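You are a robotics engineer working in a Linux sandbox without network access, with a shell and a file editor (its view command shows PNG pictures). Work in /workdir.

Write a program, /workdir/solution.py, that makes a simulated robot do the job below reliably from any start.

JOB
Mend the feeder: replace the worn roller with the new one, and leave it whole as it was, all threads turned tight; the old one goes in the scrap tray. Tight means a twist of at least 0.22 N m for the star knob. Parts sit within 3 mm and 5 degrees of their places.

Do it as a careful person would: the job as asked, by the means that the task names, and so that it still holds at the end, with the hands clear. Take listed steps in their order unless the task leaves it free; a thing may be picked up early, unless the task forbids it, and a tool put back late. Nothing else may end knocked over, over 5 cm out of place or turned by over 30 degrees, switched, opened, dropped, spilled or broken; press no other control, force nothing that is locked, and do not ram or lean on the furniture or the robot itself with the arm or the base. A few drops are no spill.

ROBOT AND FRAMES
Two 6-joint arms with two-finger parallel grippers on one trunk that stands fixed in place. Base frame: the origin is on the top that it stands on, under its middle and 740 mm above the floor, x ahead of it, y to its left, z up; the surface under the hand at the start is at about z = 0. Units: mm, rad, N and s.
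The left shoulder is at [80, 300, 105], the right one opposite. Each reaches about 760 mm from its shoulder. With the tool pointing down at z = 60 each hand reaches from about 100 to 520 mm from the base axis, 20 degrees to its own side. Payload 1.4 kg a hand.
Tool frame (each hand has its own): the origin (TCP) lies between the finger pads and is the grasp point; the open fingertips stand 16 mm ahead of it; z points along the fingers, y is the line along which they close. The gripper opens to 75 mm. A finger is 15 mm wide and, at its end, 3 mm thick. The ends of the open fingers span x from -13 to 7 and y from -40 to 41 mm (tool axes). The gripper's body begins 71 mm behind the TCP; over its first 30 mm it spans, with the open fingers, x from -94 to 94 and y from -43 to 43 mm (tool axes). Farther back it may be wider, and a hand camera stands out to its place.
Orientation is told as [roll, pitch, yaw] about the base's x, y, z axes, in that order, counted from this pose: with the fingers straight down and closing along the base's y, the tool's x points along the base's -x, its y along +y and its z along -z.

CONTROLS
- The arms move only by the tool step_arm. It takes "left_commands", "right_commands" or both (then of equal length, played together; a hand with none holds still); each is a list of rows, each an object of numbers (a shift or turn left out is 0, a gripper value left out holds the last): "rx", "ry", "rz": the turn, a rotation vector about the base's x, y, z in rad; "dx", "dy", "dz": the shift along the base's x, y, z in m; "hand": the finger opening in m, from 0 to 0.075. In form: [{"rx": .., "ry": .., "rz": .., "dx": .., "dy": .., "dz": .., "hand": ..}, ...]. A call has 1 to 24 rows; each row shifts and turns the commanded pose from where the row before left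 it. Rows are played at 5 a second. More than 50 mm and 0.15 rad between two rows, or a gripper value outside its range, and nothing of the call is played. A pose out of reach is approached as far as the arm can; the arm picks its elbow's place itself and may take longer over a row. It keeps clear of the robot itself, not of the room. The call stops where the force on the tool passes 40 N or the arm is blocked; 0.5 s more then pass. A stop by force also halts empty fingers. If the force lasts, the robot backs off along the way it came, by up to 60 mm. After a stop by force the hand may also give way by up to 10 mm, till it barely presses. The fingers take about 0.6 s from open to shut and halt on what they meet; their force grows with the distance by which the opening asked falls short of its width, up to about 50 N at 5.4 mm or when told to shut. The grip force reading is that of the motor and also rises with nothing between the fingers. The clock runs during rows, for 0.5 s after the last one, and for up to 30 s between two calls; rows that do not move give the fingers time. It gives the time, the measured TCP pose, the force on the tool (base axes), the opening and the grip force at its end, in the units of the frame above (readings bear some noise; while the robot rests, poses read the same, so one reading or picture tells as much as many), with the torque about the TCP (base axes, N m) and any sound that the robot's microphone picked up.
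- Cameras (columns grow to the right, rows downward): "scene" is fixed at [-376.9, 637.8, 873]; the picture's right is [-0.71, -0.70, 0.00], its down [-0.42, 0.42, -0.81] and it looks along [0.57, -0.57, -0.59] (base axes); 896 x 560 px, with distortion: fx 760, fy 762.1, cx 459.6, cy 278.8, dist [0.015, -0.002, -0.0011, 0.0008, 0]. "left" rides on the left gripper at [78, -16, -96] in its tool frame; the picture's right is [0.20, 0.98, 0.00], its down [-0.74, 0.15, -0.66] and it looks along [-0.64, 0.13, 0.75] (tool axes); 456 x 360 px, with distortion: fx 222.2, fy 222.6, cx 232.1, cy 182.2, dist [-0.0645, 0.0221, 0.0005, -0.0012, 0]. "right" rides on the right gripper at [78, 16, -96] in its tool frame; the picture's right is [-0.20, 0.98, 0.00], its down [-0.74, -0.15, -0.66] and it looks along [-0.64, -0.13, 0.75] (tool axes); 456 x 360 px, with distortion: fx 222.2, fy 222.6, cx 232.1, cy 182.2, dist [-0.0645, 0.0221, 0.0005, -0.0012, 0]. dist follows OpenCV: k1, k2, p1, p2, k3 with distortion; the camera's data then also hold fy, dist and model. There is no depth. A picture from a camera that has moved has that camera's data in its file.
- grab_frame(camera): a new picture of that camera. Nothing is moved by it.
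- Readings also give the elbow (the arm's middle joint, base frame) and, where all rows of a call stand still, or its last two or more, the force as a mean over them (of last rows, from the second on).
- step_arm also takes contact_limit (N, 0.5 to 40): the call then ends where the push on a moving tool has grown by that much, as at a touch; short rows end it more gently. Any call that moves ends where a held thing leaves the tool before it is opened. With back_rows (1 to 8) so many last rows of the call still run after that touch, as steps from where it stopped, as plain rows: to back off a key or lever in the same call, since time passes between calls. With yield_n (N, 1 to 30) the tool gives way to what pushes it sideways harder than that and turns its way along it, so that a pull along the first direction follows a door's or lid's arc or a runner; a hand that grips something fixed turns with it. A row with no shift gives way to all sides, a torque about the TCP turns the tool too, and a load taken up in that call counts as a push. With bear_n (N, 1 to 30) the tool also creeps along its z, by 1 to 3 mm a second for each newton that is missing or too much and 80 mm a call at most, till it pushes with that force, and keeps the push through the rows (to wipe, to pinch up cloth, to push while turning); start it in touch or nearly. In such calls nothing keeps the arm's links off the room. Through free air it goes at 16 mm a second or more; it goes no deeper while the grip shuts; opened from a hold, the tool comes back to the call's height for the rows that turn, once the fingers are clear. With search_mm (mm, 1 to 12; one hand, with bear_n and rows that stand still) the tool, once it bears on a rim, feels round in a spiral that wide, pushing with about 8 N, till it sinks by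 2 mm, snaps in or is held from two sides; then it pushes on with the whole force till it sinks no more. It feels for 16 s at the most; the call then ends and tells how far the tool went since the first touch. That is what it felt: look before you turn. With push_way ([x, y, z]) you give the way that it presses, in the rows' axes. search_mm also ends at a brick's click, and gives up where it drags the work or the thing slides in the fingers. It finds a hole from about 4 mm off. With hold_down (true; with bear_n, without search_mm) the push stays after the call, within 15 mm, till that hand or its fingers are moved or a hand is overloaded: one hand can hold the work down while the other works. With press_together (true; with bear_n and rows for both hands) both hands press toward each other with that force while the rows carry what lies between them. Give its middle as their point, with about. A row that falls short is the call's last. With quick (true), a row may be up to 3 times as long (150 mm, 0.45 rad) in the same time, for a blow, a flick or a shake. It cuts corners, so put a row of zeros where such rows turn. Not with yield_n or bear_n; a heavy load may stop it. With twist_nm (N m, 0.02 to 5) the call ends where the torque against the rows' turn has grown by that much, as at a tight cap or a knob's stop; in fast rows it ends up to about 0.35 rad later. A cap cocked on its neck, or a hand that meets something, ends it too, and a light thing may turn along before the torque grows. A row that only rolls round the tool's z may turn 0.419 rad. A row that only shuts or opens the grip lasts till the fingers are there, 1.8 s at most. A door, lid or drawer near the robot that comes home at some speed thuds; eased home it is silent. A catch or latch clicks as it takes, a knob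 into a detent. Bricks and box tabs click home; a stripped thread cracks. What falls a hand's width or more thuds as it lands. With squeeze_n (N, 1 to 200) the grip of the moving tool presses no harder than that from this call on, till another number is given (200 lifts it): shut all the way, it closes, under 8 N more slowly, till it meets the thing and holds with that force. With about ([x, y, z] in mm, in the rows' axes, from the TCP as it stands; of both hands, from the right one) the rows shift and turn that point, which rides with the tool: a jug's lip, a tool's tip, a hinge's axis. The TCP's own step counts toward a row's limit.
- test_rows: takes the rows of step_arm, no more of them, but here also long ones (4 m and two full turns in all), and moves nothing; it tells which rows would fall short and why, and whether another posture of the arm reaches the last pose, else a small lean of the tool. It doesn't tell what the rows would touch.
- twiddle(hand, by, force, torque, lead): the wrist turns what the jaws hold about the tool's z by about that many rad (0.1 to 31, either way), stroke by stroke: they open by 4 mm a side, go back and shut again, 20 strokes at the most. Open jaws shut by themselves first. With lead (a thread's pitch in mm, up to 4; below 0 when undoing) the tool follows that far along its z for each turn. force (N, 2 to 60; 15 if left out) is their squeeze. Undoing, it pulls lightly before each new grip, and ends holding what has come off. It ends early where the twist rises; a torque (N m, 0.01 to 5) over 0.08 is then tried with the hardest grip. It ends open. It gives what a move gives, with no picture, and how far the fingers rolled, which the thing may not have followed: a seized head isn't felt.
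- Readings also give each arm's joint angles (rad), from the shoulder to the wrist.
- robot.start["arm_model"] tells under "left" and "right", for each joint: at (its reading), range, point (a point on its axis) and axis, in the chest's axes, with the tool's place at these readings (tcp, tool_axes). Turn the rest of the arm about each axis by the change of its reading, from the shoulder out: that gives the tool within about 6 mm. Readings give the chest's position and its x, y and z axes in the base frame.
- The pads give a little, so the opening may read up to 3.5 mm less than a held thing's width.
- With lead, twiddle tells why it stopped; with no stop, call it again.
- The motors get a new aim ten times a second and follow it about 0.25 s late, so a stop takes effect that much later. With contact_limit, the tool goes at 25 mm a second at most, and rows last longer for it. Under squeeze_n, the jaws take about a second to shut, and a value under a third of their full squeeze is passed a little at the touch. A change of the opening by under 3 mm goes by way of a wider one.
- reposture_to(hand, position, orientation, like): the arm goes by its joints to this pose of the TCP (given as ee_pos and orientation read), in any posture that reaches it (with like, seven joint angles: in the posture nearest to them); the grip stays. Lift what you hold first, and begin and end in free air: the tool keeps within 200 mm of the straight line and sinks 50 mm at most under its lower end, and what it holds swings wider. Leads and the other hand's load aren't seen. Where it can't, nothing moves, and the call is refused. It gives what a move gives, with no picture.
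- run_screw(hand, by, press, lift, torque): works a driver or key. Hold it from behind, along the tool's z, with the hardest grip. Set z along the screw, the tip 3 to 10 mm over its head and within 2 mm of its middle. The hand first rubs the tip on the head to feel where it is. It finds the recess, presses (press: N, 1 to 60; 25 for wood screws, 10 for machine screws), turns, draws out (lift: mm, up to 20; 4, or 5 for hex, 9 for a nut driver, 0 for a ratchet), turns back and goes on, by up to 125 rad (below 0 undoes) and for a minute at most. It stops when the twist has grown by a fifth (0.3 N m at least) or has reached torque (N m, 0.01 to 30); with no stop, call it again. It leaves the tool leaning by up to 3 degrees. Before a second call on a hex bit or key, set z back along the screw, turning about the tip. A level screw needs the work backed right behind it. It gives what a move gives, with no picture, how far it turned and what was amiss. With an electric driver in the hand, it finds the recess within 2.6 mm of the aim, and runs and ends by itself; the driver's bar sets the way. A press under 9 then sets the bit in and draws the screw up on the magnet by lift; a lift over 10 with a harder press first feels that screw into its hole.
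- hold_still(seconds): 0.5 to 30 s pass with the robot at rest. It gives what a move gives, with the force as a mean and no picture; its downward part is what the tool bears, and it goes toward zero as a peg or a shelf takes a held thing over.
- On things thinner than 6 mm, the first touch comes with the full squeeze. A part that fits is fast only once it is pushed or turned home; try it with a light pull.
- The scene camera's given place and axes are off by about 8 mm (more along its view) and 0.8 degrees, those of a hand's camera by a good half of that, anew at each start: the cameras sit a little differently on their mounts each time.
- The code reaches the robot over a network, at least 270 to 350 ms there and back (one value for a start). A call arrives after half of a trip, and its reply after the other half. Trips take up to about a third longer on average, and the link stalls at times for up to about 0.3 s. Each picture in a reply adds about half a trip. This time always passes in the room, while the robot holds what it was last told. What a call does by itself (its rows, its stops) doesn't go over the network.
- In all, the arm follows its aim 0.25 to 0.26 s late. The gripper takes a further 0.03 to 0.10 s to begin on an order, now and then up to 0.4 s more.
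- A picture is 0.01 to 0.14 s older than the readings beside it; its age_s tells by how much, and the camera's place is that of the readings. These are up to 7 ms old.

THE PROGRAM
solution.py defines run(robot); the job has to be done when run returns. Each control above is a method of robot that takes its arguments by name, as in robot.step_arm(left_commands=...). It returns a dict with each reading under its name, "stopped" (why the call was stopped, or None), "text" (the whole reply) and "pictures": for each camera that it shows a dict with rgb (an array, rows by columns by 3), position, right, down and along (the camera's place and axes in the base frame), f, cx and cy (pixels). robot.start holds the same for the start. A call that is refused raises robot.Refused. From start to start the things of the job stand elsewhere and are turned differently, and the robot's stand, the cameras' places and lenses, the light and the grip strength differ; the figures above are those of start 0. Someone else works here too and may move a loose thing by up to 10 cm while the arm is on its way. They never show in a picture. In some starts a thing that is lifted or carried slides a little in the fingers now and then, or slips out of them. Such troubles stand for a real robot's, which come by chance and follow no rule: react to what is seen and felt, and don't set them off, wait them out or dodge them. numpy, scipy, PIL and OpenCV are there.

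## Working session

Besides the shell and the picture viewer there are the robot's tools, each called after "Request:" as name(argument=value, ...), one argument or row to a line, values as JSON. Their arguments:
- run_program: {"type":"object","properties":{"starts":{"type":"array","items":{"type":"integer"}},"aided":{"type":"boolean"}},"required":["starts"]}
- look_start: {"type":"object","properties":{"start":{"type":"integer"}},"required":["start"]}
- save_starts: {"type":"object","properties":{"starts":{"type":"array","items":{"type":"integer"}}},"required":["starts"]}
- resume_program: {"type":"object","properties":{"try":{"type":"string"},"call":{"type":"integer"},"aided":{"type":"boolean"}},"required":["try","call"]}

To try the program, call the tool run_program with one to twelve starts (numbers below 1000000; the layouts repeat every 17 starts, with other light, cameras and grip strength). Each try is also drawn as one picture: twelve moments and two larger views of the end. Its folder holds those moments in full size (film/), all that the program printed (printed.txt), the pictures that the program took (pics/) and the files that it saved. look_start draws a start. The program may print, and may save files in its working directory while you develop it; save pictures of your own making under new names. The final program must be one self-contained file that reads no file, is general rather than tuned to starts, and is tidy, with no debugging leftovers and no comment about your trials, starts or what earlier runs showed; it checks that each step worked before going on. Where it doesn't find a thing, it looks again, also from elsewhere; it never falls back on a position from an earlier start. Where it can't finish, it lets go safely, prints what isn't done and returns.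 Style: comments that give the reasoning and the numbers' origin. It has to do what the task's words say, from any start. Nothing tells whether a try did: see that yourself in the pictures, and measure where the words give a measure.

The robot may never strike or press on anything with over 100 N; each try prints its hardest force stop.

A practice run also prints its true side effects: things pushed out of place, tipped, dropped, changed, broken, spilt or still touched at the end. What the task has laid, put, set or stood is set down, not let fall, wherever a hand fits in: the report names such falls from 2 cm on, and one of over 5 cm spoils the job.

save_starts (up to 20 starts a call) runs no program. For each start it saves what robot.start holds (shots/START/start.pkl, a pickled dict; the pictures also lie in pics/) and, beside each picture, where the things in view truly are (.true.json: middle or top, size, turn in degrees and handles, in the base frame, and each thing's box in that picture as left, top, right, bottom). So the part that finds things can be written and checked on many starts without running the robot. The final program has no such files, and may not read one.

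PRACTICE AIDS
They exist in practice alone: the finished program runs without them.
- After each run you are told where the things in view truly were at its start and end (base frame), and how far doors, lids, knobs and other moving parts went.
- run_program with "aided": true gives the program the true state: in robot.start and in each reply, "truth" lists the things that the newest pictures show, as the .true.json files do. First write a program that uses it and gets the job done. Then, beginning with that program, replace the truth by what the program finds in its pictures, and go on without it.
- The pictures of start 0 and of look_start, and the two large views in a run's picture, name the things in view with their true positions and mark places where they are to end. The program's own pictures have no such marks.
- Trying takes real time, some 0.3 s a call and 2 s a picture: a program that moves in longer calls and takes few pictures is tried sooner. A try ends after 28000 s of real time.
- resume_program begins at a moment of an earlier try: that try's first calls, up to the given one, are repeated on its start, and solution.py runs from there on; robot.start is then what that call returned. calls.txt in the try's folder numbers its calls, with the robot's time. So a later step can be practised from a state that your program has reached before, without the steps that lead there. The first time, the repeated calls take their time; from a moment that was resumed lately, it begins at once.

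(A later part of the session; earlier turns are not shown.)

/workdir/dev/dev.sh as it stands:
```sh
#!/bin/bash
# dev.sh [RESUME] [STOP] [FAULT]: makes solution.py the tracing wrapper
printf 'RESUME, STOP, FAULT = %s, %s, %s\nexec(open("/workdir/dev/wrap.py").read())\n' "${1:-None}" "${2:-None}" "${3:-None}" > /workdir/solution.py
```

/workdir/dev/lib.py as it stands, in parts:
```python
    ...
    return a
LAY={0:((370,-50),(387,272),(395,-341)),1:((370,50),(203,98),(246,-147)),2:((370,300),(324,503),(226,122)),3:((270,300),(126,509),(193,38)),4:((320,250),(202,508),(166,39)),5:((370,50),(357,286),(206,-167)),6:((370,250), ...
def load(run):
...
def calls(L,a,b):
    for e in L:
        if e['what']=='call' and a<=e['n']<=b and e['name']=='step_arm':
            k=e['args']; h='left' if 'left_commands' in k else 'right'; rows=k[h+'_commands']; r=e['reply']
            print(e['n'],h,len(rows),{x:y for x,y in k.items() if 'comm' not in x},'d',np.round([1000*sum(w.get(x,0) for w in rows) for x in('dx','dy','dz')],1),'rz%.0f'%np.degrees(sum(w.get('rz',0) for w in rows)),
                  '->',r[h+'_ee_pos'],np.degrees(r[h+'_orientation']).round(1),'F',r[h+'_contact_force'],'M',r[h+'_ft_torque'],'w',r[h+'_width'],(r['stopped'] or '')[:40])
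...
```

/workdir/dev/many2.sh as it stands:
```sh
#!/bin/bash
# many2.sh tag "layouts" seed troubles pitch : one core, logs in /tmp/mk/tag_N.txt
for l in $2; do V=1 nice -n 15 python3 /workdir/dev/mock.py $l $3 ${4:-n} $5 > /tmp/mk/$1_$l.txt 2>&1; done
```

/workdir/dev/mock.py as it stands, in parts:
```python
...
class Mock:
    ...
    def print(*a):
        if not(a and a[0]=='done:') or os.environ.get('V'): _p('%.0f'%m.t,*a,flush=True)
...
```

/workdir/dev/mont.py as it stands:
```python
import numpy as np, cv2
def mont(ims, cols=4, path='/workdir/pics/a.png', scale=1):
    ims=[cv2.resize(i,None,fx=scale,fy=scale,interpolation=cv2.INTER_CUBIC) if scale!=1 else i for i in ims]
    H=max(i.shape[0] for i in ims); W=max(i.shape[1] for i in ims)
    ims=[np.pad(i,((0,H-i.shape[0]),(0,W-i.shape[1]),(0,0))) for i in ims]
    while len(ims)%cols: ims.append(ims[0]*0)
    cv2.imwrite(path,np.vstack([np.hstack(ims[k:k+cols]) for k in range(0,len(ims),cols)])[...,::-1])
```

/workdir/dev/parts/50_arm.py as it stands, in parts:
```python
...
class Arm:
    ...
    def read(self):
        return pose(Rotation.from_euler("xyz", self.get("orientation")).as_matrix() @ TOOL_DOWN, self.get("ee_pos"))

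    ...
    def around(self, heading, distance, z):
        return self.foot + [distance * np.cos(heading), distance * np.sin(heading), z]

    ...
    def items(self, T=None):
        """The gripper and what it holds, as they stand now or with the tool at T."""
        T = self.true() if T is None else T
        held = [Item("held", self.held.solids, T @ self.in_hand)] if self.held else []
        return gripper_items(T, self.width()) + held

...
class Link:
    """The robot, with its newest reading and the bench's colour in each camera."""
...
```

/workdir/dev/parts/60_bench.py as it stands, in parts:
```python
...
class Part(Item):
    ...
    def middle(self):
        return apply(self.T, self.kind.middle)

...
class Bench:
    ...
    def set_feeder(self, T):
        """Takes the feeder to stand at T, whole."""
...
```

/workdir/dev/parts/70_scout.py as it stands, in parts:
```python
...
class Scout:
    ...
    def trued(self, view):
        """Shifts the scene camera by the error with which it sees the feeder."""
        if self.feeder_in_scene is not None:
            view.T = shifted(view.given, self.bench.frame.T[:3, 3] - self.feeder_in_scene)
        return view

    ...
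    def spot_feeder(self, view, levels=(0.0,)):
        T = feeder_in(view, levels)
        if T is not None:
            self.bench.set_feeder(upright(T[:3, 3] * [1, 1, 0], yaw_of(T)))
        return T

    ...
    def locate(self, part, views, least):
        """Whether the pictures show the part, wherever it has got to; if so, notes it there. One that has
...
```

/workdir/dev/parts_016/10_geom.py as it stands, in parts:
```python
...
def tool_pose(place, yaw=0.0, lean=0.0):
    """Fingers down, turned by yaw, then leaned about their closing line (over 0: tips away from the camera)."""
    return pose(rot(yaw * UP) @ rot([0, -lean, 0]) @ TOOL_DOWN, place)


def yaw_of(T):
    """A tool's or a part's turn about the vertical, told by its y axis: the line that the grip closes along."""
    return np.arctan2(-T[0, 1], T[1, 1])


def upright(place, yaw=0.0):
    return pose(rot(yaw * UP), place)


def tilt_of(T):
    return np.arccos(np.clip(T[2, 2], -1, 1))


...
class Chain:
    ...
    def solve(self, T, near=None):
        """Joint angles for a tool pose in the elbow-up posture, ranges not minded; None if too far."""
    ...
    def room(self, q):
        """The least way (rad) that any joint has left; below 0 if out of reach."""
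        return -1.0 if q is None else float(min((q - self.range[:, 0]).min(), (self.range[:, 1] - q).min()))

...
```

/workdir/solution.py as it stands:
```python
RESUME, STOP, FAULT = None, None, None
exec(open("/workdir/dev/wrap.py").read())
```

```bash
cd /workdir; cat > dev/t_find2.py <<'E'
import os
os.environ['OMP_NUM_THREADS']=os.environ['OPENBLAS_NUM_THREADS']='1'
exec(open('/workdir/dev/lib.py').read())
cv2.setNumThreads(1)
class R:
    class Refused(Exception): pass
for s in map(int,sys.argv[1:]):
    r=R(); r.start=pickle.load(open(f'/workdir/shots/{s}/start.pkl','rb')); job=Job(r); v=job.first_views['scene']; lay=LAY[s%17]
    t=time.time(); T=job.spot_feeder(v,(0,-30,30)); out=[]
    if T is None: print(s,'no feeder',v.T[:3,3]); continue
    out.append(f'feeder {(T[:3,3]-[*lay[0],0]).round()} yaw {np.degrees(yaw_of(T)):.1f} {time.time()-t:.1f}s')
    job.feeder_in_scene=T[:3,3]; job.bench.set_feeder(upright([*lay[0],0],0)); job.trued(v); job.bench.parts+=[job.new,job.tray]
    for p,tr in ((job.new,lay[1]),(job.tray,lay[2])):
        t=time.time(); ok=job.locate(p,[v],SURE)
        if not ok: ok2=job.locate(p,[v],LIKELY)
        out.append(f"{p.name} {'sure' if ok else 'likely' if ok2 else 'none'} "+(f"{(p.middle()[:2]-tr).round()} tilt {np.degrees(tilt_of(p.T)):.0f}" if p.T is not None else '')+f' {time.time()-t:.1f}s')
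    print(s,' | '.join(out),flush=True)
E
(python3 dev/t_find2.py $(seq 0 16) > /tmp/a.txt 2>&1 &  python3 dev/t_find2.py $(seq 1000 1016) > /tmp/b.txt 2>&1; wait); cat /tmp/a.txt /tmp/b.txt
```

```text
0 feeder [-10.   4.  21.] yaw 0.7 1.2s | new roller sure [-7.  1.] tilt 0 1.1s | scrap tray sure [ 6. -3.] tilt 0 0.3s
1 feeder [ 3. -7.  2.] yaw -0.2 2.3s | new roller sure [2. 2.] tilt 0 1.5s | scrap tray sure [ 5. -0.] tilt 0 0.2s
2 feeder [-21.   9.   2.] yaw 1.1 1.2s | new roller sure [-5. -2.] tilt 0 1.5s | scrap tray likely [ 5. -4.] tilt 0 0.5s
3 feeder [ 15. -14.  10.] yaw -0.9 6.0s | new roller sure [2. 0.] tilt 0 0.8s | scrap tray sure [-2.  5.] tilt 0 0.2s
4 feeder [15.  3. 12.] yaw -0.3 0.9s | new roller sure [ 0. -1.] tilt 0 1.2s | scrap tray sure [-5.  1.] tilt 0 0.2s
5 feeder [ 7.  3. -7.] yaw -0.0 4.0s | new roller sure [-0. -1.] tilt 0 0.9s | scrap tray sure [1. 1.] tilt 0 0.2s
6 feeder [-4.  9.  8.] yaw 0.1 1.1s | new roller sure [ 1. -1.] tilt 0 0.6s | scrap tray none  0.2s
7 feeder [34.  4. -8.] yaw -0.9 2.5s | new roller sure [-1.  1.] tilt 0 1.6s | scrap tray sure [-3.  1.] tilt 0 0.3s
8 feeder [-16.   2.  -7.] yaw -0.5 1.3s | new roller sure [ 3. -0.] tilt 0 1.0s | scrap tray sure [-4.  4.] tilt 0 0.3s
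9 feeder [ 9. 18.  2.] yaw 0.6 1.3s | new roller sure [-1. -2.] tilt 0 0.9s | scrap tray sure [5. 6.] tilt 0 0.3s
10 feeder [-3. -4. -5.] yaw -0.3 2.5s | new roller sure [ 4. -3.] tilt 0 0.6s | scrap tray sure [2. 7.] tilt 0 0.2s
11 feeder [12. -4. -9.] yaw -0.6 1.2s | new roller sure [3. 1.] tilt 0 0.9s | scrap tray likely [-4. -1.] tilt 0 0.6s
12 feeder [0. 4. 4.] yaw 0.1 1.4s | new roller sure [-3. -3.] tilt 0 1.2s | scrap tray likely [ 2. -0.] tilt 0 0.6s
13 feeder [-5. 11.  8.] yaw 0.2 2.2s | new roller sure [ 0. -2.] tilt 0 0.8s | scrap tray sure [ 6. -4.] tilt 0 0.2s
14 feeder [ 19.  11. -25.] yaw -0.4 3.3s | new roller sure [ 0. -0.] tilt 0 0.8s | scrap tray sure [-1. -1.] tilt 0 0.2s
15 feeder [ 2. -5.  9.] yaw -0.3 2.1s | new roller sure [0. 1.] tilt 0 0.4s | scrap tray sure [-1.  0.] tilt 0 0.3s
16 feeder [ 1.  0. -8.] yaw 0.2 0.8s | new roller none  0.7s | scrap tray sure [5. 0.] tilt 0 0.2s
1000 feeder [ 22. -17.  12.] yaw 0.1 2.1s | new roller sure [-1. -2.] tilt 0 1.1s | scrap tray sure [2. 0.] tilt 0 0.2s
1001 feeder [-15.  12.   6.] yaw -0.1 2.5s | new roller sure [1. 1.] tilt 0 0.9s | scrap tray none  0.2s
1002 feeder [-12.  -3. -12.] yaw 0.3 1.9s | new roller sure [  2. 145.] tilt 0 1.3s | scrap tray sure [ 8. -1.] tilt 0 0.2s
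1003 feeder [  6. -19.  -7.] yaw 0.0 1.3s | new roller sure [-4.  2.] tilt 0 0.8s | scrap tray sure [ 6. -6.] tilt 0 0.3s
1004 feeder [ 5. -0. 14.] yaw 0.1 2.5s | new roller sure [0. 0.] tilt 0 0.7s | scrap tray sure [2. 1.] tilt 0 0.2s
1005 feeder [ 0.  1. -0.] yaw 0.0 0.8s | new roller sure [ 1. -0.] tilt 0 0.6s | scrap tray none  0.1s
1006 feeder [ 4. -7.  3.] yaw -0.2 1.1s | new roller sure [-1.  4.] tilt 0 0.8s | scrap tray none  0.2s
1007 feeder [ 8.  0. -8.] yaw -0.3 0.9s | new roller sure [2. 1.] tilt 0 0.7s | scrap tray sure [-2.  2.] tilt 0 0.2s
1008 feeder [ 3. -5.  9.] yaw -0.4 1.4s | new roller sure [2. 3.] tilt 0 1.2s | scrap tray likely [-3. -5.] tilt 0 0.6s
1009 feeder [ 10. -15.  22.] yaw -0.9 1.2s | new roller sure [4. 0.] tilt 0 1.4s | scrap tray sure [-6.  1.] tilt 0 0.3s
1010 feeder [1. 9. 6.] yaw 0.4 2.6s | new roller sure [ 0. -1.] tilt 0 0.7s | scrap tray sure [-1. -7.] tilt 0 0.3s
1011 feeder [-4. 28.  2.] yaw 0.6 2.2s | new roller sure [ 0. -2.] tilt 0 0.8s | scrap tray sure [1. 5.] tilt 0 0.2s
1012 feeder [8. 2. 5.] yaw 0.1 1.4s | new roller sure [-1.  0.] tilt 0 1.0s | scrap tray sure [3. 6.] tilt 0 0.3s
1013 feeder [8. 5. 3.] yaw 1.1 2.6s | new roller sure [-5.  0.] tilt 0 0.5s | scrap tray sure [ 9. -8.] tilt 0 0.3s
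1014 feeder [-21.  10.  -1.] yaw 0.9 1.5s | new roller sure [-4. -0.] tilt 0 1.1s | scrap tray likely [4. 3.] tilt 0 0.6s
1015 feeder [12. -3.  1.] yaw 0.5 2.3s | new roller sure [-2.  0.] tilt 0 0.9s | scrap tray none  0.2s
1016 feeder [-18.   5.   7.] yaw 0.3 1.1s | new roller sure [ 2. -1.] tilt 0 1.6s | scrap tray sure [ 1. -4.] tilt 0 0.3s
```

```bash
cd /workdir; cat dev/mont.py; python3 - <<'E'
exec(open('/workdir/dev/lib.py').read())
ims=[]
for s in (1002,6,1001,1005):
    st=pickle.load(open(f'shots/{s}/start.pkl','rb')); ims.append(st['pictures']['scene']['rgb'])
a=np.vstack([np.hstack(ims[:2]),np.hstack(ims[2:])]); cv2.imwrite('pics/a.png',a[...,::-1])
E
cat shots/1002/pics/*scene*.true.json | head -50
```

```text
import numpy as np, cv2
def mont(ims, cols=4, path='/workdir/pics/a.png', scale=1):
    ims=[cv2.resize(i,None,fx=scale,fy=scale,interpolation=cv2.INTER_CUBIC) if scale!=1 else i for i in ims]
    H=max(i.shape[0] for i in ims); W=max(i.shape[1] for i in ims)
    ims=[np.pad(i,((0,H-i.shape[0]),(0,W-i.shape[1]),(0,0))) for i in ims]
    while len(ims)%cols: ims.append(ims[0]*0)
    cv2.imwrite(path,np.vstack([np.hstack(ims[k:k+cols]) for k in range(0,len(ims),cols)])[...,::-1])
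{"time_s": 0.0, "things": [{"name": "rubber roller", "centre": [370.0, 260.0, 43.0], "size": [48.0, 48.0, 42.0], "yaw": -90.0, "tilt": 0, "foot_top_z": [22.0, 64.0], "box": [433, 264, 464, 300]}, {"name": "brass collar", "centre": [370.0, 260.0, 73.0], "size": [24.0, 24.0, 18.0], "yaw": -90.0, "tilt": 0, "foot_top_z": [64.0, 82.0], "box": [441, 264, 453, 275]}, {"name": "new roller", "centre": [236.0, 478.0, 21.0], "size": [48.0, 48.0, 42.0], "yaw": -41.0, "tilt": 0, "foot_top_z": [0.0, 42.0], "box": [299, 245, 326, 279]}, {"name": "brass collar", "centre": [370.0, 200.0, 73.0], "size": [24.0, 24.0, 18.0], "yaw": -90.0, "tilt": 0, "foot_top_z": [64.0, 82.0], "box": [464, 281, 477, 292]}, {"name": "rubber roller", "centre": [370.0, 140.0, 43.0], "size": [48.0, 48.0, 42.0], "yaw": -90.0, "tilt": 0, "foot_top_z": [22.0, 64.0], "box": [480, 298, 512, 338]}, {"name": "brass collar", "centre": [370.0, 140.0, 73.0], "size": [24.0, 24.0, 18.0], "yaw": -90.0, "tilt": 0, "foot_top_z": [64.0, 82.0], "box": [488, 299, 502, 311]}, {"name": "bridge bar", "centre": [370.0, 200.0, 90.0], "size": [270.0, 32.0, 14.0], "yaw": -90.0, "tilt": 0, "foot_top_z": [83.0, 97.0], "box": [413, 234, 541, 324]}, {"name": "star knob", "centre": [370.0, 315.0, 110.0], "size": [38.0, 33.0, 26.0], "yaw": -90.0, "tilt": 0, "foot_top_z": [97.0, 123.0], "box": [415, 219, 440, 241]}, {"name": "star knob", "centre": [370.0, 85.0, 110.0], "size": [38.0, 33.0, 26.0], "yaw": -90.0, "tilt": 0, "foot_top_z": [97.0, 123.0], "box": [509, 283, 537, 309]}, {"name": "worn roller", "centre": [370.0, 200.0, 43.0], "size": [48.0, 48.0, 42.0], "yaw": -90.0, "tilt": 0, "foot_top_z": [22.0, 64.0], "box": [456, 281, 487, 318]}, {"name": "scrap tray", "top": [264.0, -119.0, 4.0], "size": [124.0, 124.0], "yaw": -123.0}, {"name":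 "scrap tray", "centre": [264.0, -119.0, 18.0], "size": [130.0, 130.0, 35.0], "yaw": -123.0, "tilt": 0, "foot_top_z": [0.0, 35.0], "box": [505, 418, 617, 525]}, {"name": "leaflet", "centre": [594.0, 131.0, 133.0], "size": [420.0, 193.0, 265.0], "yaw": -92.0, "tilt": 0, "foot_top_z": [0.0, 265.0], "box": [482, 95, 770, 367]}, {"name": "edge band roll", "centre": [700.0, -300.0, 11.0], "size": [210.0, 210.0, 22.0], "yaw": -65.0, "tilt": 0, "foot_top_z": [0.0, 22.0], "box": [814, 349, 921, 470]}]}
```

View /workdir/pics/a.png

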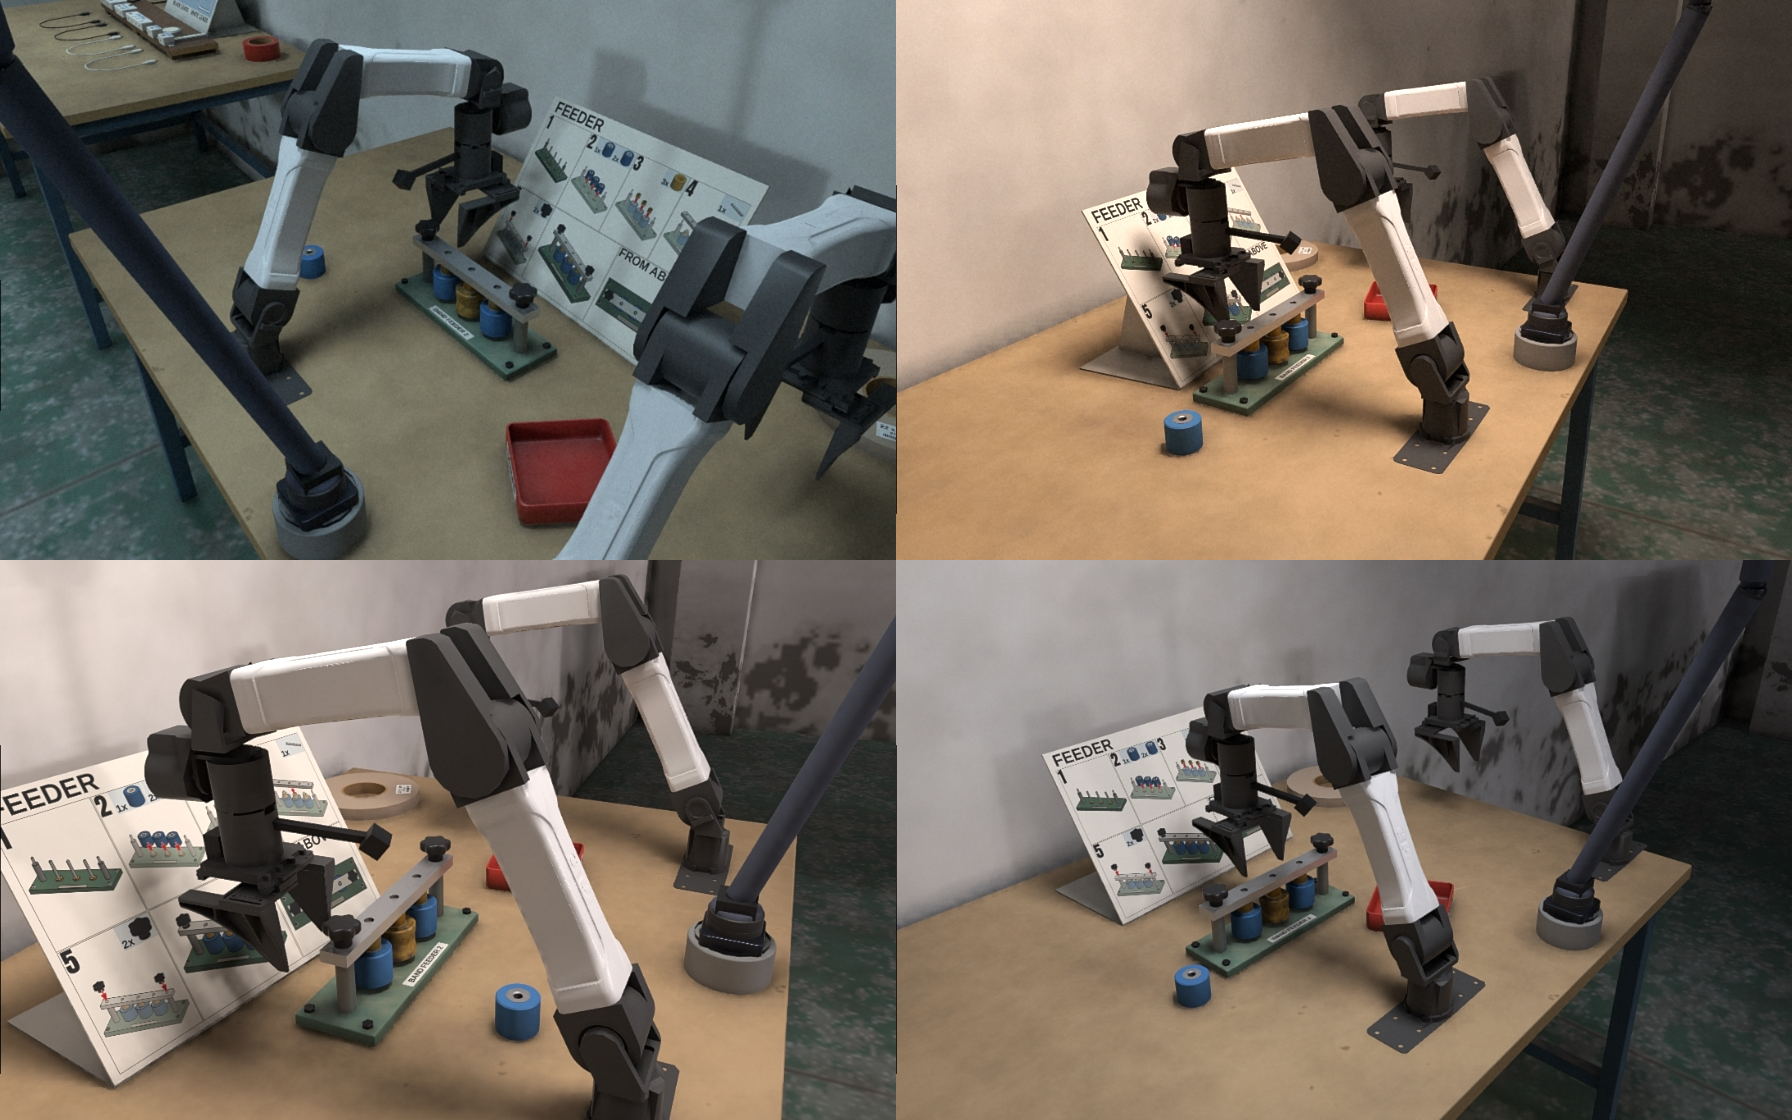

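```bash
cd /workdir; sed -i 's/16:((370,200),(230,330)/16:((370,200),(236,478)/' dev/lib.py; cat dev/spy.py; V=1 timeout 300 python3 dev/mock.py 11 5 n 2>&1 | grep -v '^[0-9]* *  ' | tail -30; ls runs/017_start28/
```

```text
# development only: traces the job's steps
import functools
def _brief(x):
    if isinstance(x,Arm): return x.side
    if isinstance(x,Item): return x.name
    if isinstance(x,np.ndarray) and x.shape==(4,4): return f'<{x[:3,3].round(1).tolist()} y{np.degrees(yaw_of(x)):.0f} t{np.degrees(min(tilt_of(x),np.pi-tilt_of(x))):.0f}>'
    if isinstance(x,Winder): return f'W({x.arm.side},{x.lean},{np.degrees(x.half):.0f})'
    if isinstance(x,(tuple,)): return '('+','.join(_brief(y) for y in x)+')'
    if isinstance(x,(float,np.floating)): return f'{x:.2f}'
    if isinstance(x,(int,bool,str,np.bool_)) or x is None: return str(x)
    if isinstance(x,np.ndarray) and x.size<7: return str(x.round(1))
    return '_'
def _trace(cls,name,extra=None):
    f=getattr(cls,name)
    @functools.wraps(f)
    def g(self,*a,**k):
        t=time.process_time(); r=f(self,*a,**k)
        print('  ',name,*[_brief(x) for x in a],'->',_brief(r),extra(self,r,*a) if extra else '','%.1fs'%(time.process_time()-t) if time.process_time()-t>1.5 else '')
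        return r
    setattr(cls,name,g)
for c,ns in ((Scout,'calibrate search locate inspect track'),(Handler,'plan plan_awkward take put insert push_to line_up feel_around carry'),(Fitter,'winder sight_knob start_thread'),(Winder,'pulls_off wring')):
    for n in ns.split(): _trace(c,n)
123 done: take off the left knob
221 done: take off the right knob
245 done: take off the bar
271 done: take off the collar
298 done: put the worn roller in the scrap tray
329 done: put on the new roller
353 done: put on the collar
378 done: put on the bar
482 done: put on the right knob
587 done: put on the left knob
RESULT ['11', '5', 'n'] ('OK', [0.43, 0.32]) sim 590 calls 249 pics 62 cpu 17 (mock 10)
calls.txt
film
film.png
first.pkl
log.pkl
pics
printed.txt
solution.py
state_114.pkl
state_130.pkl
state_154.pkl
state_16.pkl
state_181.pkl
state_48.pkl
state_78.pkl
state_97.pkl
trace.txt
```

```bash
cd /workdir; rm -rf dev/parts_018; cp -r dev/parts dev/parts_018; mkdir -p /tmp/mk; (nohup sh -c 'dev/many2.sh a "0 1 2 3 4 5 6 7 8 9 10 11 12 13 14 15 16" 3 msd' >/dev/null 2>&1 &); dev/dev.sh '"/workdir/runs/017_start28/state_181.pkl"'; cat solution.py
```

```text
RESUME, STOP, FAULT = "/workdir/runs/017_start28/state_181.pkl", None, None
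exec(open("/workdir/dev/wrap.py").read())
```

Request:
resume_program(
  try="017_start28",
  call=181,
)

```text
start 28: the program ran to its end; ended at 461 s after 25 calls; force stops 0; side effects: none; picture: runs/018_start28/film.png
truly, at the start (base frame, mm): rubber roller middle [320.0, 260.0, 43.0], turned -90.0 degrees; brass collar middle [320.0, 260.0, 73.0], turned -90.0 degrees; new roller middle [255.0, 461.0, 21.0], turned -178.0 degrees; brass collar middle [320.0, 200.0, 73.0], turned -90.0 degrees; rubber roller middle [320.0, 140.0, 43.0], turned -90.0 degrees; brass collar middle [320.0, 140.0, 73.0], turned -90.0 degrees; bridge bar middle [320.0, 200.0, 90.0], turned -90.0 degrees; star knob middle [320.0, 315.0, 110.0], turned -90.0 degrees; star knob middle [320.0, 85.0, 110.0], turned -90.0 degrees; worn roller middle [320.0, 200.0, 43.0], turned -90.0 degrees; scrap tray top [275.0, -47.0, 4.0], turned -104.0 degrees; leaflet middle [597.0, 171.0, 133.0], turned -109.0 degrees; edge band roll middle [650.0, -300.0, 11.0], turned -65.0 degrees; scrap tray middle [275.0, -47.0, 18.0], turned -104.0 degrees
truly, at the end (base frame, mm): rubber roller middle [320.0, 260.0, 43.0], turned -90.0 degrees; brass collar middle [320.0, 260.0, 73.0], turned -90.0 degrees; new roller middle [320.0, 200.0, 43.0], turned 43.0 degrees; brass collar middle [320.0, 200.0, 73.0], turned -95.0 degrees; rubber roller middle [320.0, 140.0, 43.0], turned -90.0 degrees; brass collar middle [320.0, 140.0, 73.0], turned -90.0 degrees; bridge bar middle [92.0, 211.0, 7.0], turned -123.0 degrees; star knob middle [316.0, 411.0, 13.0], turned -62.0 degrees; star knob middle [201.0, 97.0, 13.0], turned -61.0 degrees; worn roller middle [270.0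, -46.0, 25.0], turned -77.0 degrees; scrap tray top [275.0, -47.0, 4.0], turned -104.0 degrees
427 #6 the bar is not where it was
439 #11 the left hand met something on its way down
442 #14 the left hand met something on its way down
446 #17 the left hand met something on its way down
450 #20 the left hand met something on its way down
453 #23 the left hand met something on its way down
453 #23 giving up, as the left hand met something on its way down; not done: put on the bar, put on the right knob, put on the left knob
461 #25 END real 53 cpu 11
```

```bash
cd /workdir; cat runs/018_start28/trace.txt; python3 - <<'E'
exec(open('/workdir/dev/lib.py').read())
L=load('018_start28'); calls(L,0,30)
for e in L:
    if e['what']=='call' and e['n'] in (11,14): print(e['reply']['text'][:900])
E
```

```text
408 #0   STATE 7 call 0
408 #0    plan bar _ _ None -> (left,<[0.0, 0.0, 19.0] y180 t0>)  
413 #2      look left fixed 0.95/146 moved [-1.  -0.8  0.1] [ 0.  -0.1  0.1]
413 #2    locate bar _ 0.10 -> True  
420 #4      look left fixed 0.95/206 moved [-0.7  0.2  0.2] [-0.1  0.1  0.1]
427 #6      look left NOT FIXED 0.00/0 moved [0. 0. 0.] [0. 0. 0.]
427 #6    locate bar _ 0.28 -> True  3.0s
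427 #6    inspect bar -> True  4.4s
427 #6    search bar _ -> None  5.4s
427 #6    track bar _ -> False  5.5s
427 #6 the bar is not where it was
427 #6    plan bar _ _ None -> None  
427 #6    plan bar _ _ -> None  
427 #6    plan_awkward bar -> (left,<[-24.7, 0.0, 24.3] y-180 t17>)  
437 #10      look left fixed 0.97/69 moved [-1.4 -0.9 -0.4] [-0.3  0.3 -0. ]
437 #10    track bar _ -> True  
439 #11 the left hand met something on its way down
439 #11    plan bar _ _ None -> None  
439 #11    plan bar _ _ -> None  
439 #11    plan_awkward bar -> (left,<[-24.7, 0.0, 24.3] y-180 t17>)  
440 #13      look left fixed 0.98/44 moved [-0.3  0.1 -0.4] [0.  0.1 0. ]
440 #13    track bar _ -> True  
442 #14 the left hand met something on its way down
442 #14    plan bar _ _ None -> None  
442 #14    plan bar _ _ -> None  
442 #14    plan_awkward bar -> (left,<[-24.7, -0.0, 24.3] y180 t17>)  
444 #16      look left fixed 0.96/55 moved [0.1 0.1 0. ] [-0. -0.  0.]
444 #16    track bar _ -> True  
446 #17 the left hand met something on its way down
446 #17    plan bar _ _ None -> None  
446 #17    plan bar _ _ -> None  
446 #17    plan_awkward bar -> (left,<[-24.7, -0.0, 24.3] y180 t17>)  
448 #19      look left fixed 0.93/52 moved [0.1 0.  0. ] [-0. -0.  0.]
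448 #19    track bar _ -> True  
450 #20 the left hand met something on its way down
450 #20    plan bar _ _ None -> None  
450 #20    plan bar _ _ -> None  
450 #20    plan_awkward bar -> (left,<[-24.7, -0.0, 24.3] y180 t17>)  
451 #22      look left fixed 0.96/53 moved [-0. -0. -0.] [-0.  0.  0.]
451 #22    track bar _ -> True  
453 #23 the left hand met something on its way down
453 #23 giving up, as the left hand met something on its way down; not done: put on the bar, put on the right knob, put on the left knob
461 #25 END real 53 cpu 11
1 left 19 {} d [-162.5  -18.5  -14.6] rz-119 -> [161.6, 178.3, 69.5] [  -3.7   -0.6 -116.4] F [-0.5, 0.9, -0.3] M [-0.02, -0.08, 0.05] w 49.8 
3 left 19 {} d [-46.7 -27.3 104.7] rz128 -> [112.9, 152.6, 173.7] [-6.4  1.9 10.4] F [0.4, -0.6, 0.1] M [-0.04, 0.0, 0.0] w 74.9 
5 left 24 {} d [ 4.1  6.9 -2.3] rz-160 -> [115.0, 158.3, 172.6] [   5.5   -2.5 -149. ] F [0.8, -0.9, 2.3] M [-0.02, 0.08, 0.03] w 74.9 
7 left 9 {} d [-32.7  45.  -96.7] rz32 -> [89.0, 197.3, 77.6] [  -1.4   15.2 -124.4] F [1.7, 1.1, 1.2] M [0.05, -0.01, -0.03] w 49.8 
8 left 4 {} d [-6.5 11.3 -5.5] rz6 -> [84.7, 203.2, 75.9] [  -2.5   17.4 -121.3] F [0.8, 1.1, 0.7] M [-0.02, -0.01, -0.03] w 49.8 
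9 left 3 {} d [-2.3  4.6  0. ] rz3 -> [82.6, 208.1, 76.5] [  -2.7   19.  -119. ] F [0.8, 0.6, -0.4] M [-0.07, 0.02, -0.08] w 49.8 
11 left 3 {'contact_limit': 20} d [  1.2   0.5 -51.1] rz-1 -> [82.6, 208.3, 76.4] [  -2.9   19.  -118.9] F [-0.3, 0.7, -0.3] M [0.02, -0.01, 0.0] w 49.8 
12 left 3 {} d [ 2.1  0.1 -0.9] rz-1 -> [82.8, 207.4, 75.8] [  -3.    19.  -119.5] F [0.1, 0.2, 0.4] M [0.03, 0.02, 0.01] w 49.8 
14 left 3 {'contact_limit': 20} d [  0.4   1.  -49.8] rz-0 -> [82.8, 207.5, 75.8] [  -3.    19.  -119.5] F [0.8, -0.9, -0.2] M [0.01, -0.03, 0.03] w 49.8 
15 left 3 {} d [ 1.4  0.8 -0.8] rz-1 -> [82.9, 207.4, 75.9] [  -2.9   19.1 -119.7] F [0.4, -1.3, -0.4] M [0.03, 0.04, -0.01] w 49.8 
17 left 3 {'contact_limit': 20} d [  0.1   1.1 -49.9] rz-0 -> [82.9, 207.4, 75.9] [  -2.9   19.1 -119.7] F [1.0, -1.0, 0.5] M [0.0, 0.01, 0.01] w 49.8 
18 left 3 {} d [ 1.1  1.1 -0.8] rz-1 -> [82.8, 207.4, 75.9] [  -2.9   19.1 -119.7] F [1.3, -1.4, 0.2] M [0.03, -0.01, 0.01] w 49.8 
20 left 3 {'contact_limit': 20} d [  0.2   1.2 -50. ] rz-0 -> [82.8, 207.4, 75.9] [  -2.9   19.1 -119.7] F [1.5, -0.9, -0.3] M [0.04, 0.04, 0.03] w 49.8 
21 left 3 {} d [ 1.2  1.1 -0.8] rz-0 -> [82.8, 207.4, 75.9] [  -2.9   19.1 -119.7] F [1.9, -1.4, -0.1] M [0.04, 0.01, 0.0] w 49.8 
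23 left 3 {'contact_limit': 20} d [  0.2   1.1 -49.8] rz-0 -> [82.8, 207.4, 75.9] [  -2.9   19.1 -119.7] F [0.0, -0.7, 0.7] M [0.04, 0.03, -0.02] w 49.8 
24 left 24 {} d [154.1 209.1  86.9] rz151 -> [236.1, 415.8, 159.6] [-1.1 -3.8 31.7] F [-1.0, -2.2, -1.2] M [0.01, 0.02, -0.01] w 49.8 
25 left 4 {} d [-41.9  64.8  11.8] rz27 -> [195.5, 480.4, 172.7] [-2.1 -6.3 58.9] F [-1.0, -3.4, -3.9] M [0.05, 0.01, 0.02] w 49.8 
t: 438.7
left_ee_pos: [82.6, 208.3, 76.4]
left_orientation: [-0.051, 0.332, -2.075]
left_contact_force: [-0.3, 0.7, -0.3]
left_ft_torque: [0.02, -0.01, 0.0]
left_width: 49.8
left_finger_force: 0.1
left_joint angles: [1.66, -0.218, 0.0, 2.327, 1.36, 1.655, -0.393]
left_elbow: [63.0, 337.0, 363.0]
left hand out of reach, approached as far as the arm can: row 1 (row 1: the arm would meet the robot's body; short by 17.0 mm and 0.017 rad)
right_ee_pos: [178.0, -484.6, 177.5]
right_orientation: [-0.002, 0.0, -1.003]
right_contact_force: [0.5, -0.6, -0.6]
right_ft_torque: [0.0, 0.0, -0.03]
right_width: 74.9
right_finger_force: 0.0
right_joint angles: [-1.002, -0.017, 0.0, 1.632, 1.525, 1.573, 0.003]
right_elbow: [68.1, -313.2, 369.0]
left joints allow a turn about the tool's z of: [0.349, 0.0]
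chest position: [-0.0, -0.0, 105.2]
chest axes: [[1.0, 0.0, 0.0], [0.0, 1.0, 0.0], [0.0, 0.0, 1.0]]
t: 442.3
left_ee_pos: [82.8, 207.5, 75.8]
left_orientation: [-0.052, 0.331, -2.086]
left_contact_force: [0.8, -0.9, -0.2]
left_ft_torque: [0.01, -0.03, 0.03]
left_width: 49.8
left_finger_force: 0.1
left_joint angles: [1.663, -0.215, 0.0, 2.327, 1.356, 1.656, -0.4]
left_elbow: [62.9, 336.3, 363.0]
left hand out of reach, approached as far as the arm can: row 1 (row 1: the arm would meet the robot's body; short by 19.0 mm and 0.017 rad)
right_ee_pos: [177.9, -484.6, 177.5]
right_orientation: [-0.002, 0.0, -1.003]
right_contact_force: [0.2, 0.1, 0.0]
right_ft_torque: [-0.03, -0.01, -0.02]
right_width: 74.9
right_finger_force: 0.0
right_joint angles: [-1.002, -0.017, 0.0, 1.632, 1.525, 1.573, 0.003]
right_elbow: [68.1, -313.2, 369.0]
left joints allow a turn about the tool's z of: [0.698, 0.0]
chest position: [-0.0, -0.0, 105.2]
chest axes: [[1.0, 0.0, 0.0], [0.0, 1.0, 0.0], [0.0, 0.0, 1.0]]
```

View /workdir/runs/018_start28/film.png

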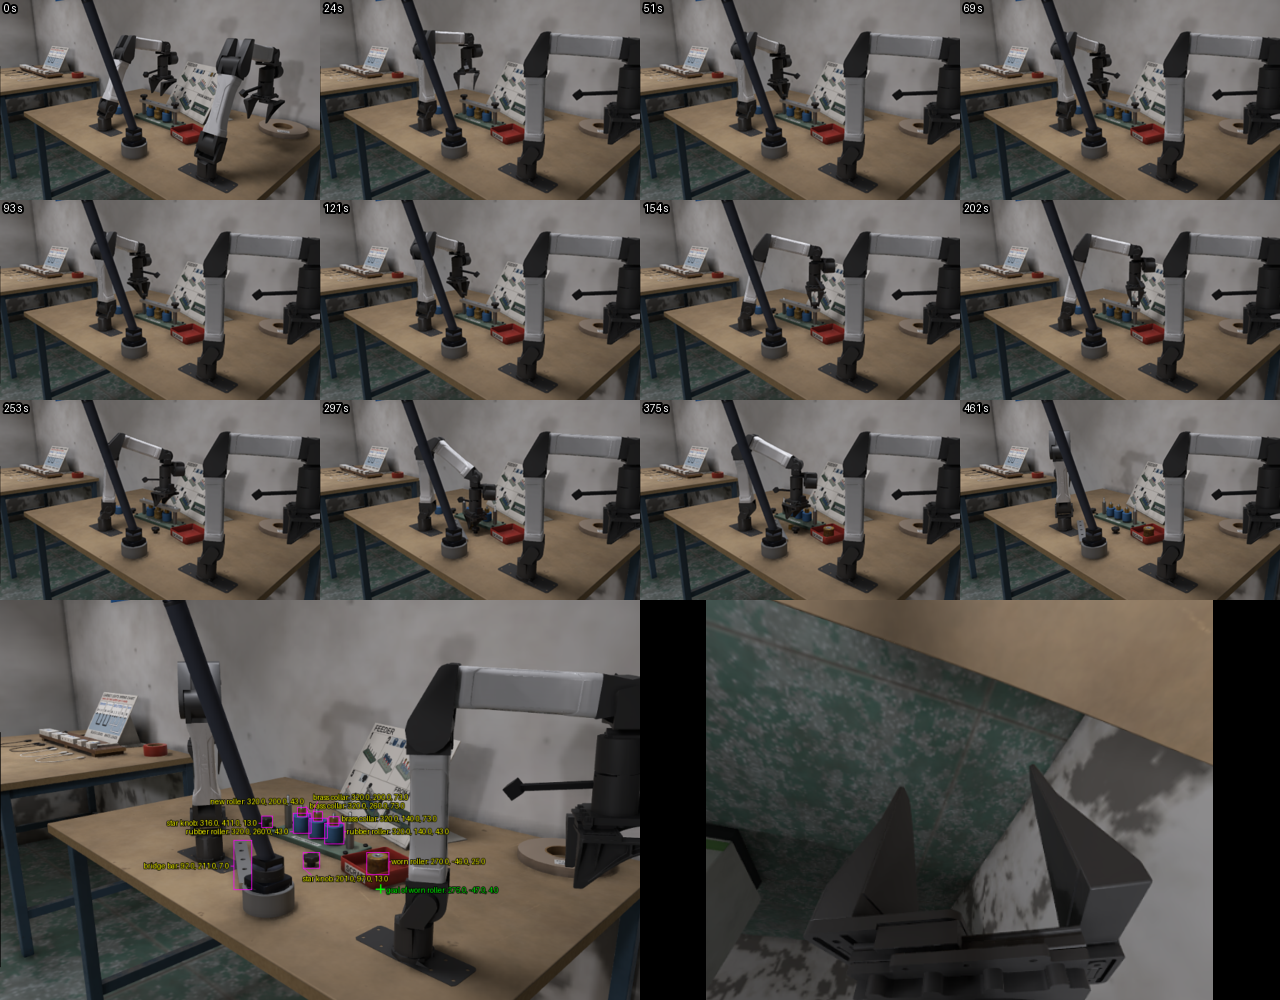

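```bash
cd /workdir; cat > solution.py <<'E'
exec(open('/workdir/dev/lib.py').read())
def run(robot):
    link=Link(robot); arm=Arm(link,'left'); rng=np.random.default_rng(1); out=[]; T0=arm.read(); t0=time.time()
    def rows(Ts):
        r=[]; P=T0
        for T in Ts:
            sh,tu=gap(P,T); r.append(dict(zip(("dx","dy","dz","rx","ry","rz"),map(float,np.r_[sh/1000,tu])))); P=T
        return r
    while len(out)<900 and time.time()-t0<420:
        h=rng.uniform(-2.3,1.6); d=rng.uniform(70,230); z=rng.choice([5,20,40,80,150]); roll=rng.uniform(-2,2); lean=rng.choice([0,0,0.17,0.35,0.68,-0.3,-0.5])
        if rng.random()<.25: h=rng.uniform(-2.1,-1.1); d=rng.uniform(150,330)
        T=tool_pose(arm.around(h,d,z),h+roll,lean); q=arm.chain.solve(T)
        if arm.chain.room(q)<0.03: continue
        way=[tool_pose(arm.around(h*k,220,175),h*k+roll*k) for k in (1/3,2/3,1)]
        r=robot.test_rows(left_commands=rows(way+[T]))
        out.append((T,q,{k:v for k,v in r.items() if k!='pictures'}))
        if len(out)<8: print(out[-1][2])
    pickle.dump((robot.start,out),open('probe.pkl','wb')); print(len(out),time.time()-t0)
E
```

```text
(no output)
```

Request:
run_program(
  starts=[0],
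)

```text
start 0: the program ran to its end; ended at 285 s after 807 calls; force stops 0; side effects: none; picture: runs/019_start0/film.png
truly, at the start (base frame, mm): rubber roller middle [370.0, 10.0, 43.0], turned -90.0 degrees; brass collar middle [370.0, 10.0, 73.0], turned -90.0 degrees; new roller middle [387.0, 272.0, 21.0], turned 31.0 degrees; brass collar middle [370.0, -50.0, 73.0], turned -90.0 degrees; rubber roller middle [370.0, -110.0, 43.0], turned -90.0 degrees; brass collar middle [370.0, -110.0, 73.0], turned -90.0 degrees; bridge bar middle [370.0, -50.0, 90.0], turned -90.0 degrees; star knob middle [370.0, 65.0, 110.0], turned -90.0 degrees; star knob middle [370.0, -165.0, 110.0], turned -90.0 degrees; worn roller middle [370.0, -50.0, 43.0], turned -90.0 degrees; scrap tray top [395.0, -341.0, 4.0], turned -115.0 degrees; scrap tray middle [395.0, -341.0, 18.0], turned -115.0 degrees; leaflet middle [655.0, -90.0, 133.0], turned -72.0 degrees; edge band roll middle [700.0, -550.0, 11.0], turned -65.0 degrees
truly, at the end (base frame, mm): rubber roller middle [370.0, 10.0, 43.0], turned -90.0 degrees; brass collar middle [370.0, 10.0, 73.0], turned -90.0 degrees; new roller middle [387.0, 272.0, 21.0], turned 31.0 degrees; brass collar middle [370.0, -50.0, 73.0], turned -90.0 degrees; rubber roller middle [370.0, -110.0, 43.0], turned -90.0 degrees; brass collar middle [370.0, -110.0, 73.0], turned -90.0 degrees; bridge bar middle [370.0, -50.0, 90.0], turned -90.0 degrees; star knob middle [370.0, 65.0, 110.0], turned -90.0 degrees; star knob middle [370.0, -165.0, 110.0], turned -90.0 degrees; worn roller middle [370.0, -50.0, 43.0], turned -90.0 degrees; scrap tray top [395.0, -341.0, 4.0], turned -115.0 degrees; scrap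 tray middle [395.0, -341.0, 18.0], turned -115.0 degrees; leaflet middle [655.0, -90.0, 133.0], turned -72.0 degrees; edge band roll middle [700.0, -550.0, 11.0], turned -65.0 degrees
{'stopped': None, 'text': 'every row is in reach', 'every row is in reach': ''}
{'stopped': None, 'text': 'every row is in reach', 'every row is in reach': ''}
{'stopped': None, 'text': "left hand would fall short: row 3, 4 (row 3: the arm would meet the robot's body; short by 21.0 mm and 0.105 rad; another posture of the arm reaches the last pose)", 'left hand would fall short': "row 3, 4 (row 3: the arm would meet the robot's body; short by 21.0 mm and 0.105 rad; another posture of the arm reaches the last pose)"}
{'stopped': None, 'text': 'every row is in reach', 'every row is in reach': ''}
{'stopped': None, 'text': 'every row is in reach', 'every row is in reach': ''}
{'stopped': None, 'text': "left hand would fall short: row 3, 4 (row 3: the arm would meet the robot's body; short by 18.0 mm and 0.07 rad; no clear posture reaches the last pose from here; it does with the tool turned by [-0.297, -0.419, -0.105] rad about the base axes)", 'left hand would fall short': "row 3, 4 (row 3: the arm would meet the robot's body; short by 18.0 mm and 0.07 rad; no clear posture reaches the last pose from here; it does with the tool turned by [-0.297, -0.419, -0.105] rad about the base axes)"}
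{'stopped': None, 'text': 'every row is in reach', 'every row is in reach': ''}
807 420.177937746048
```

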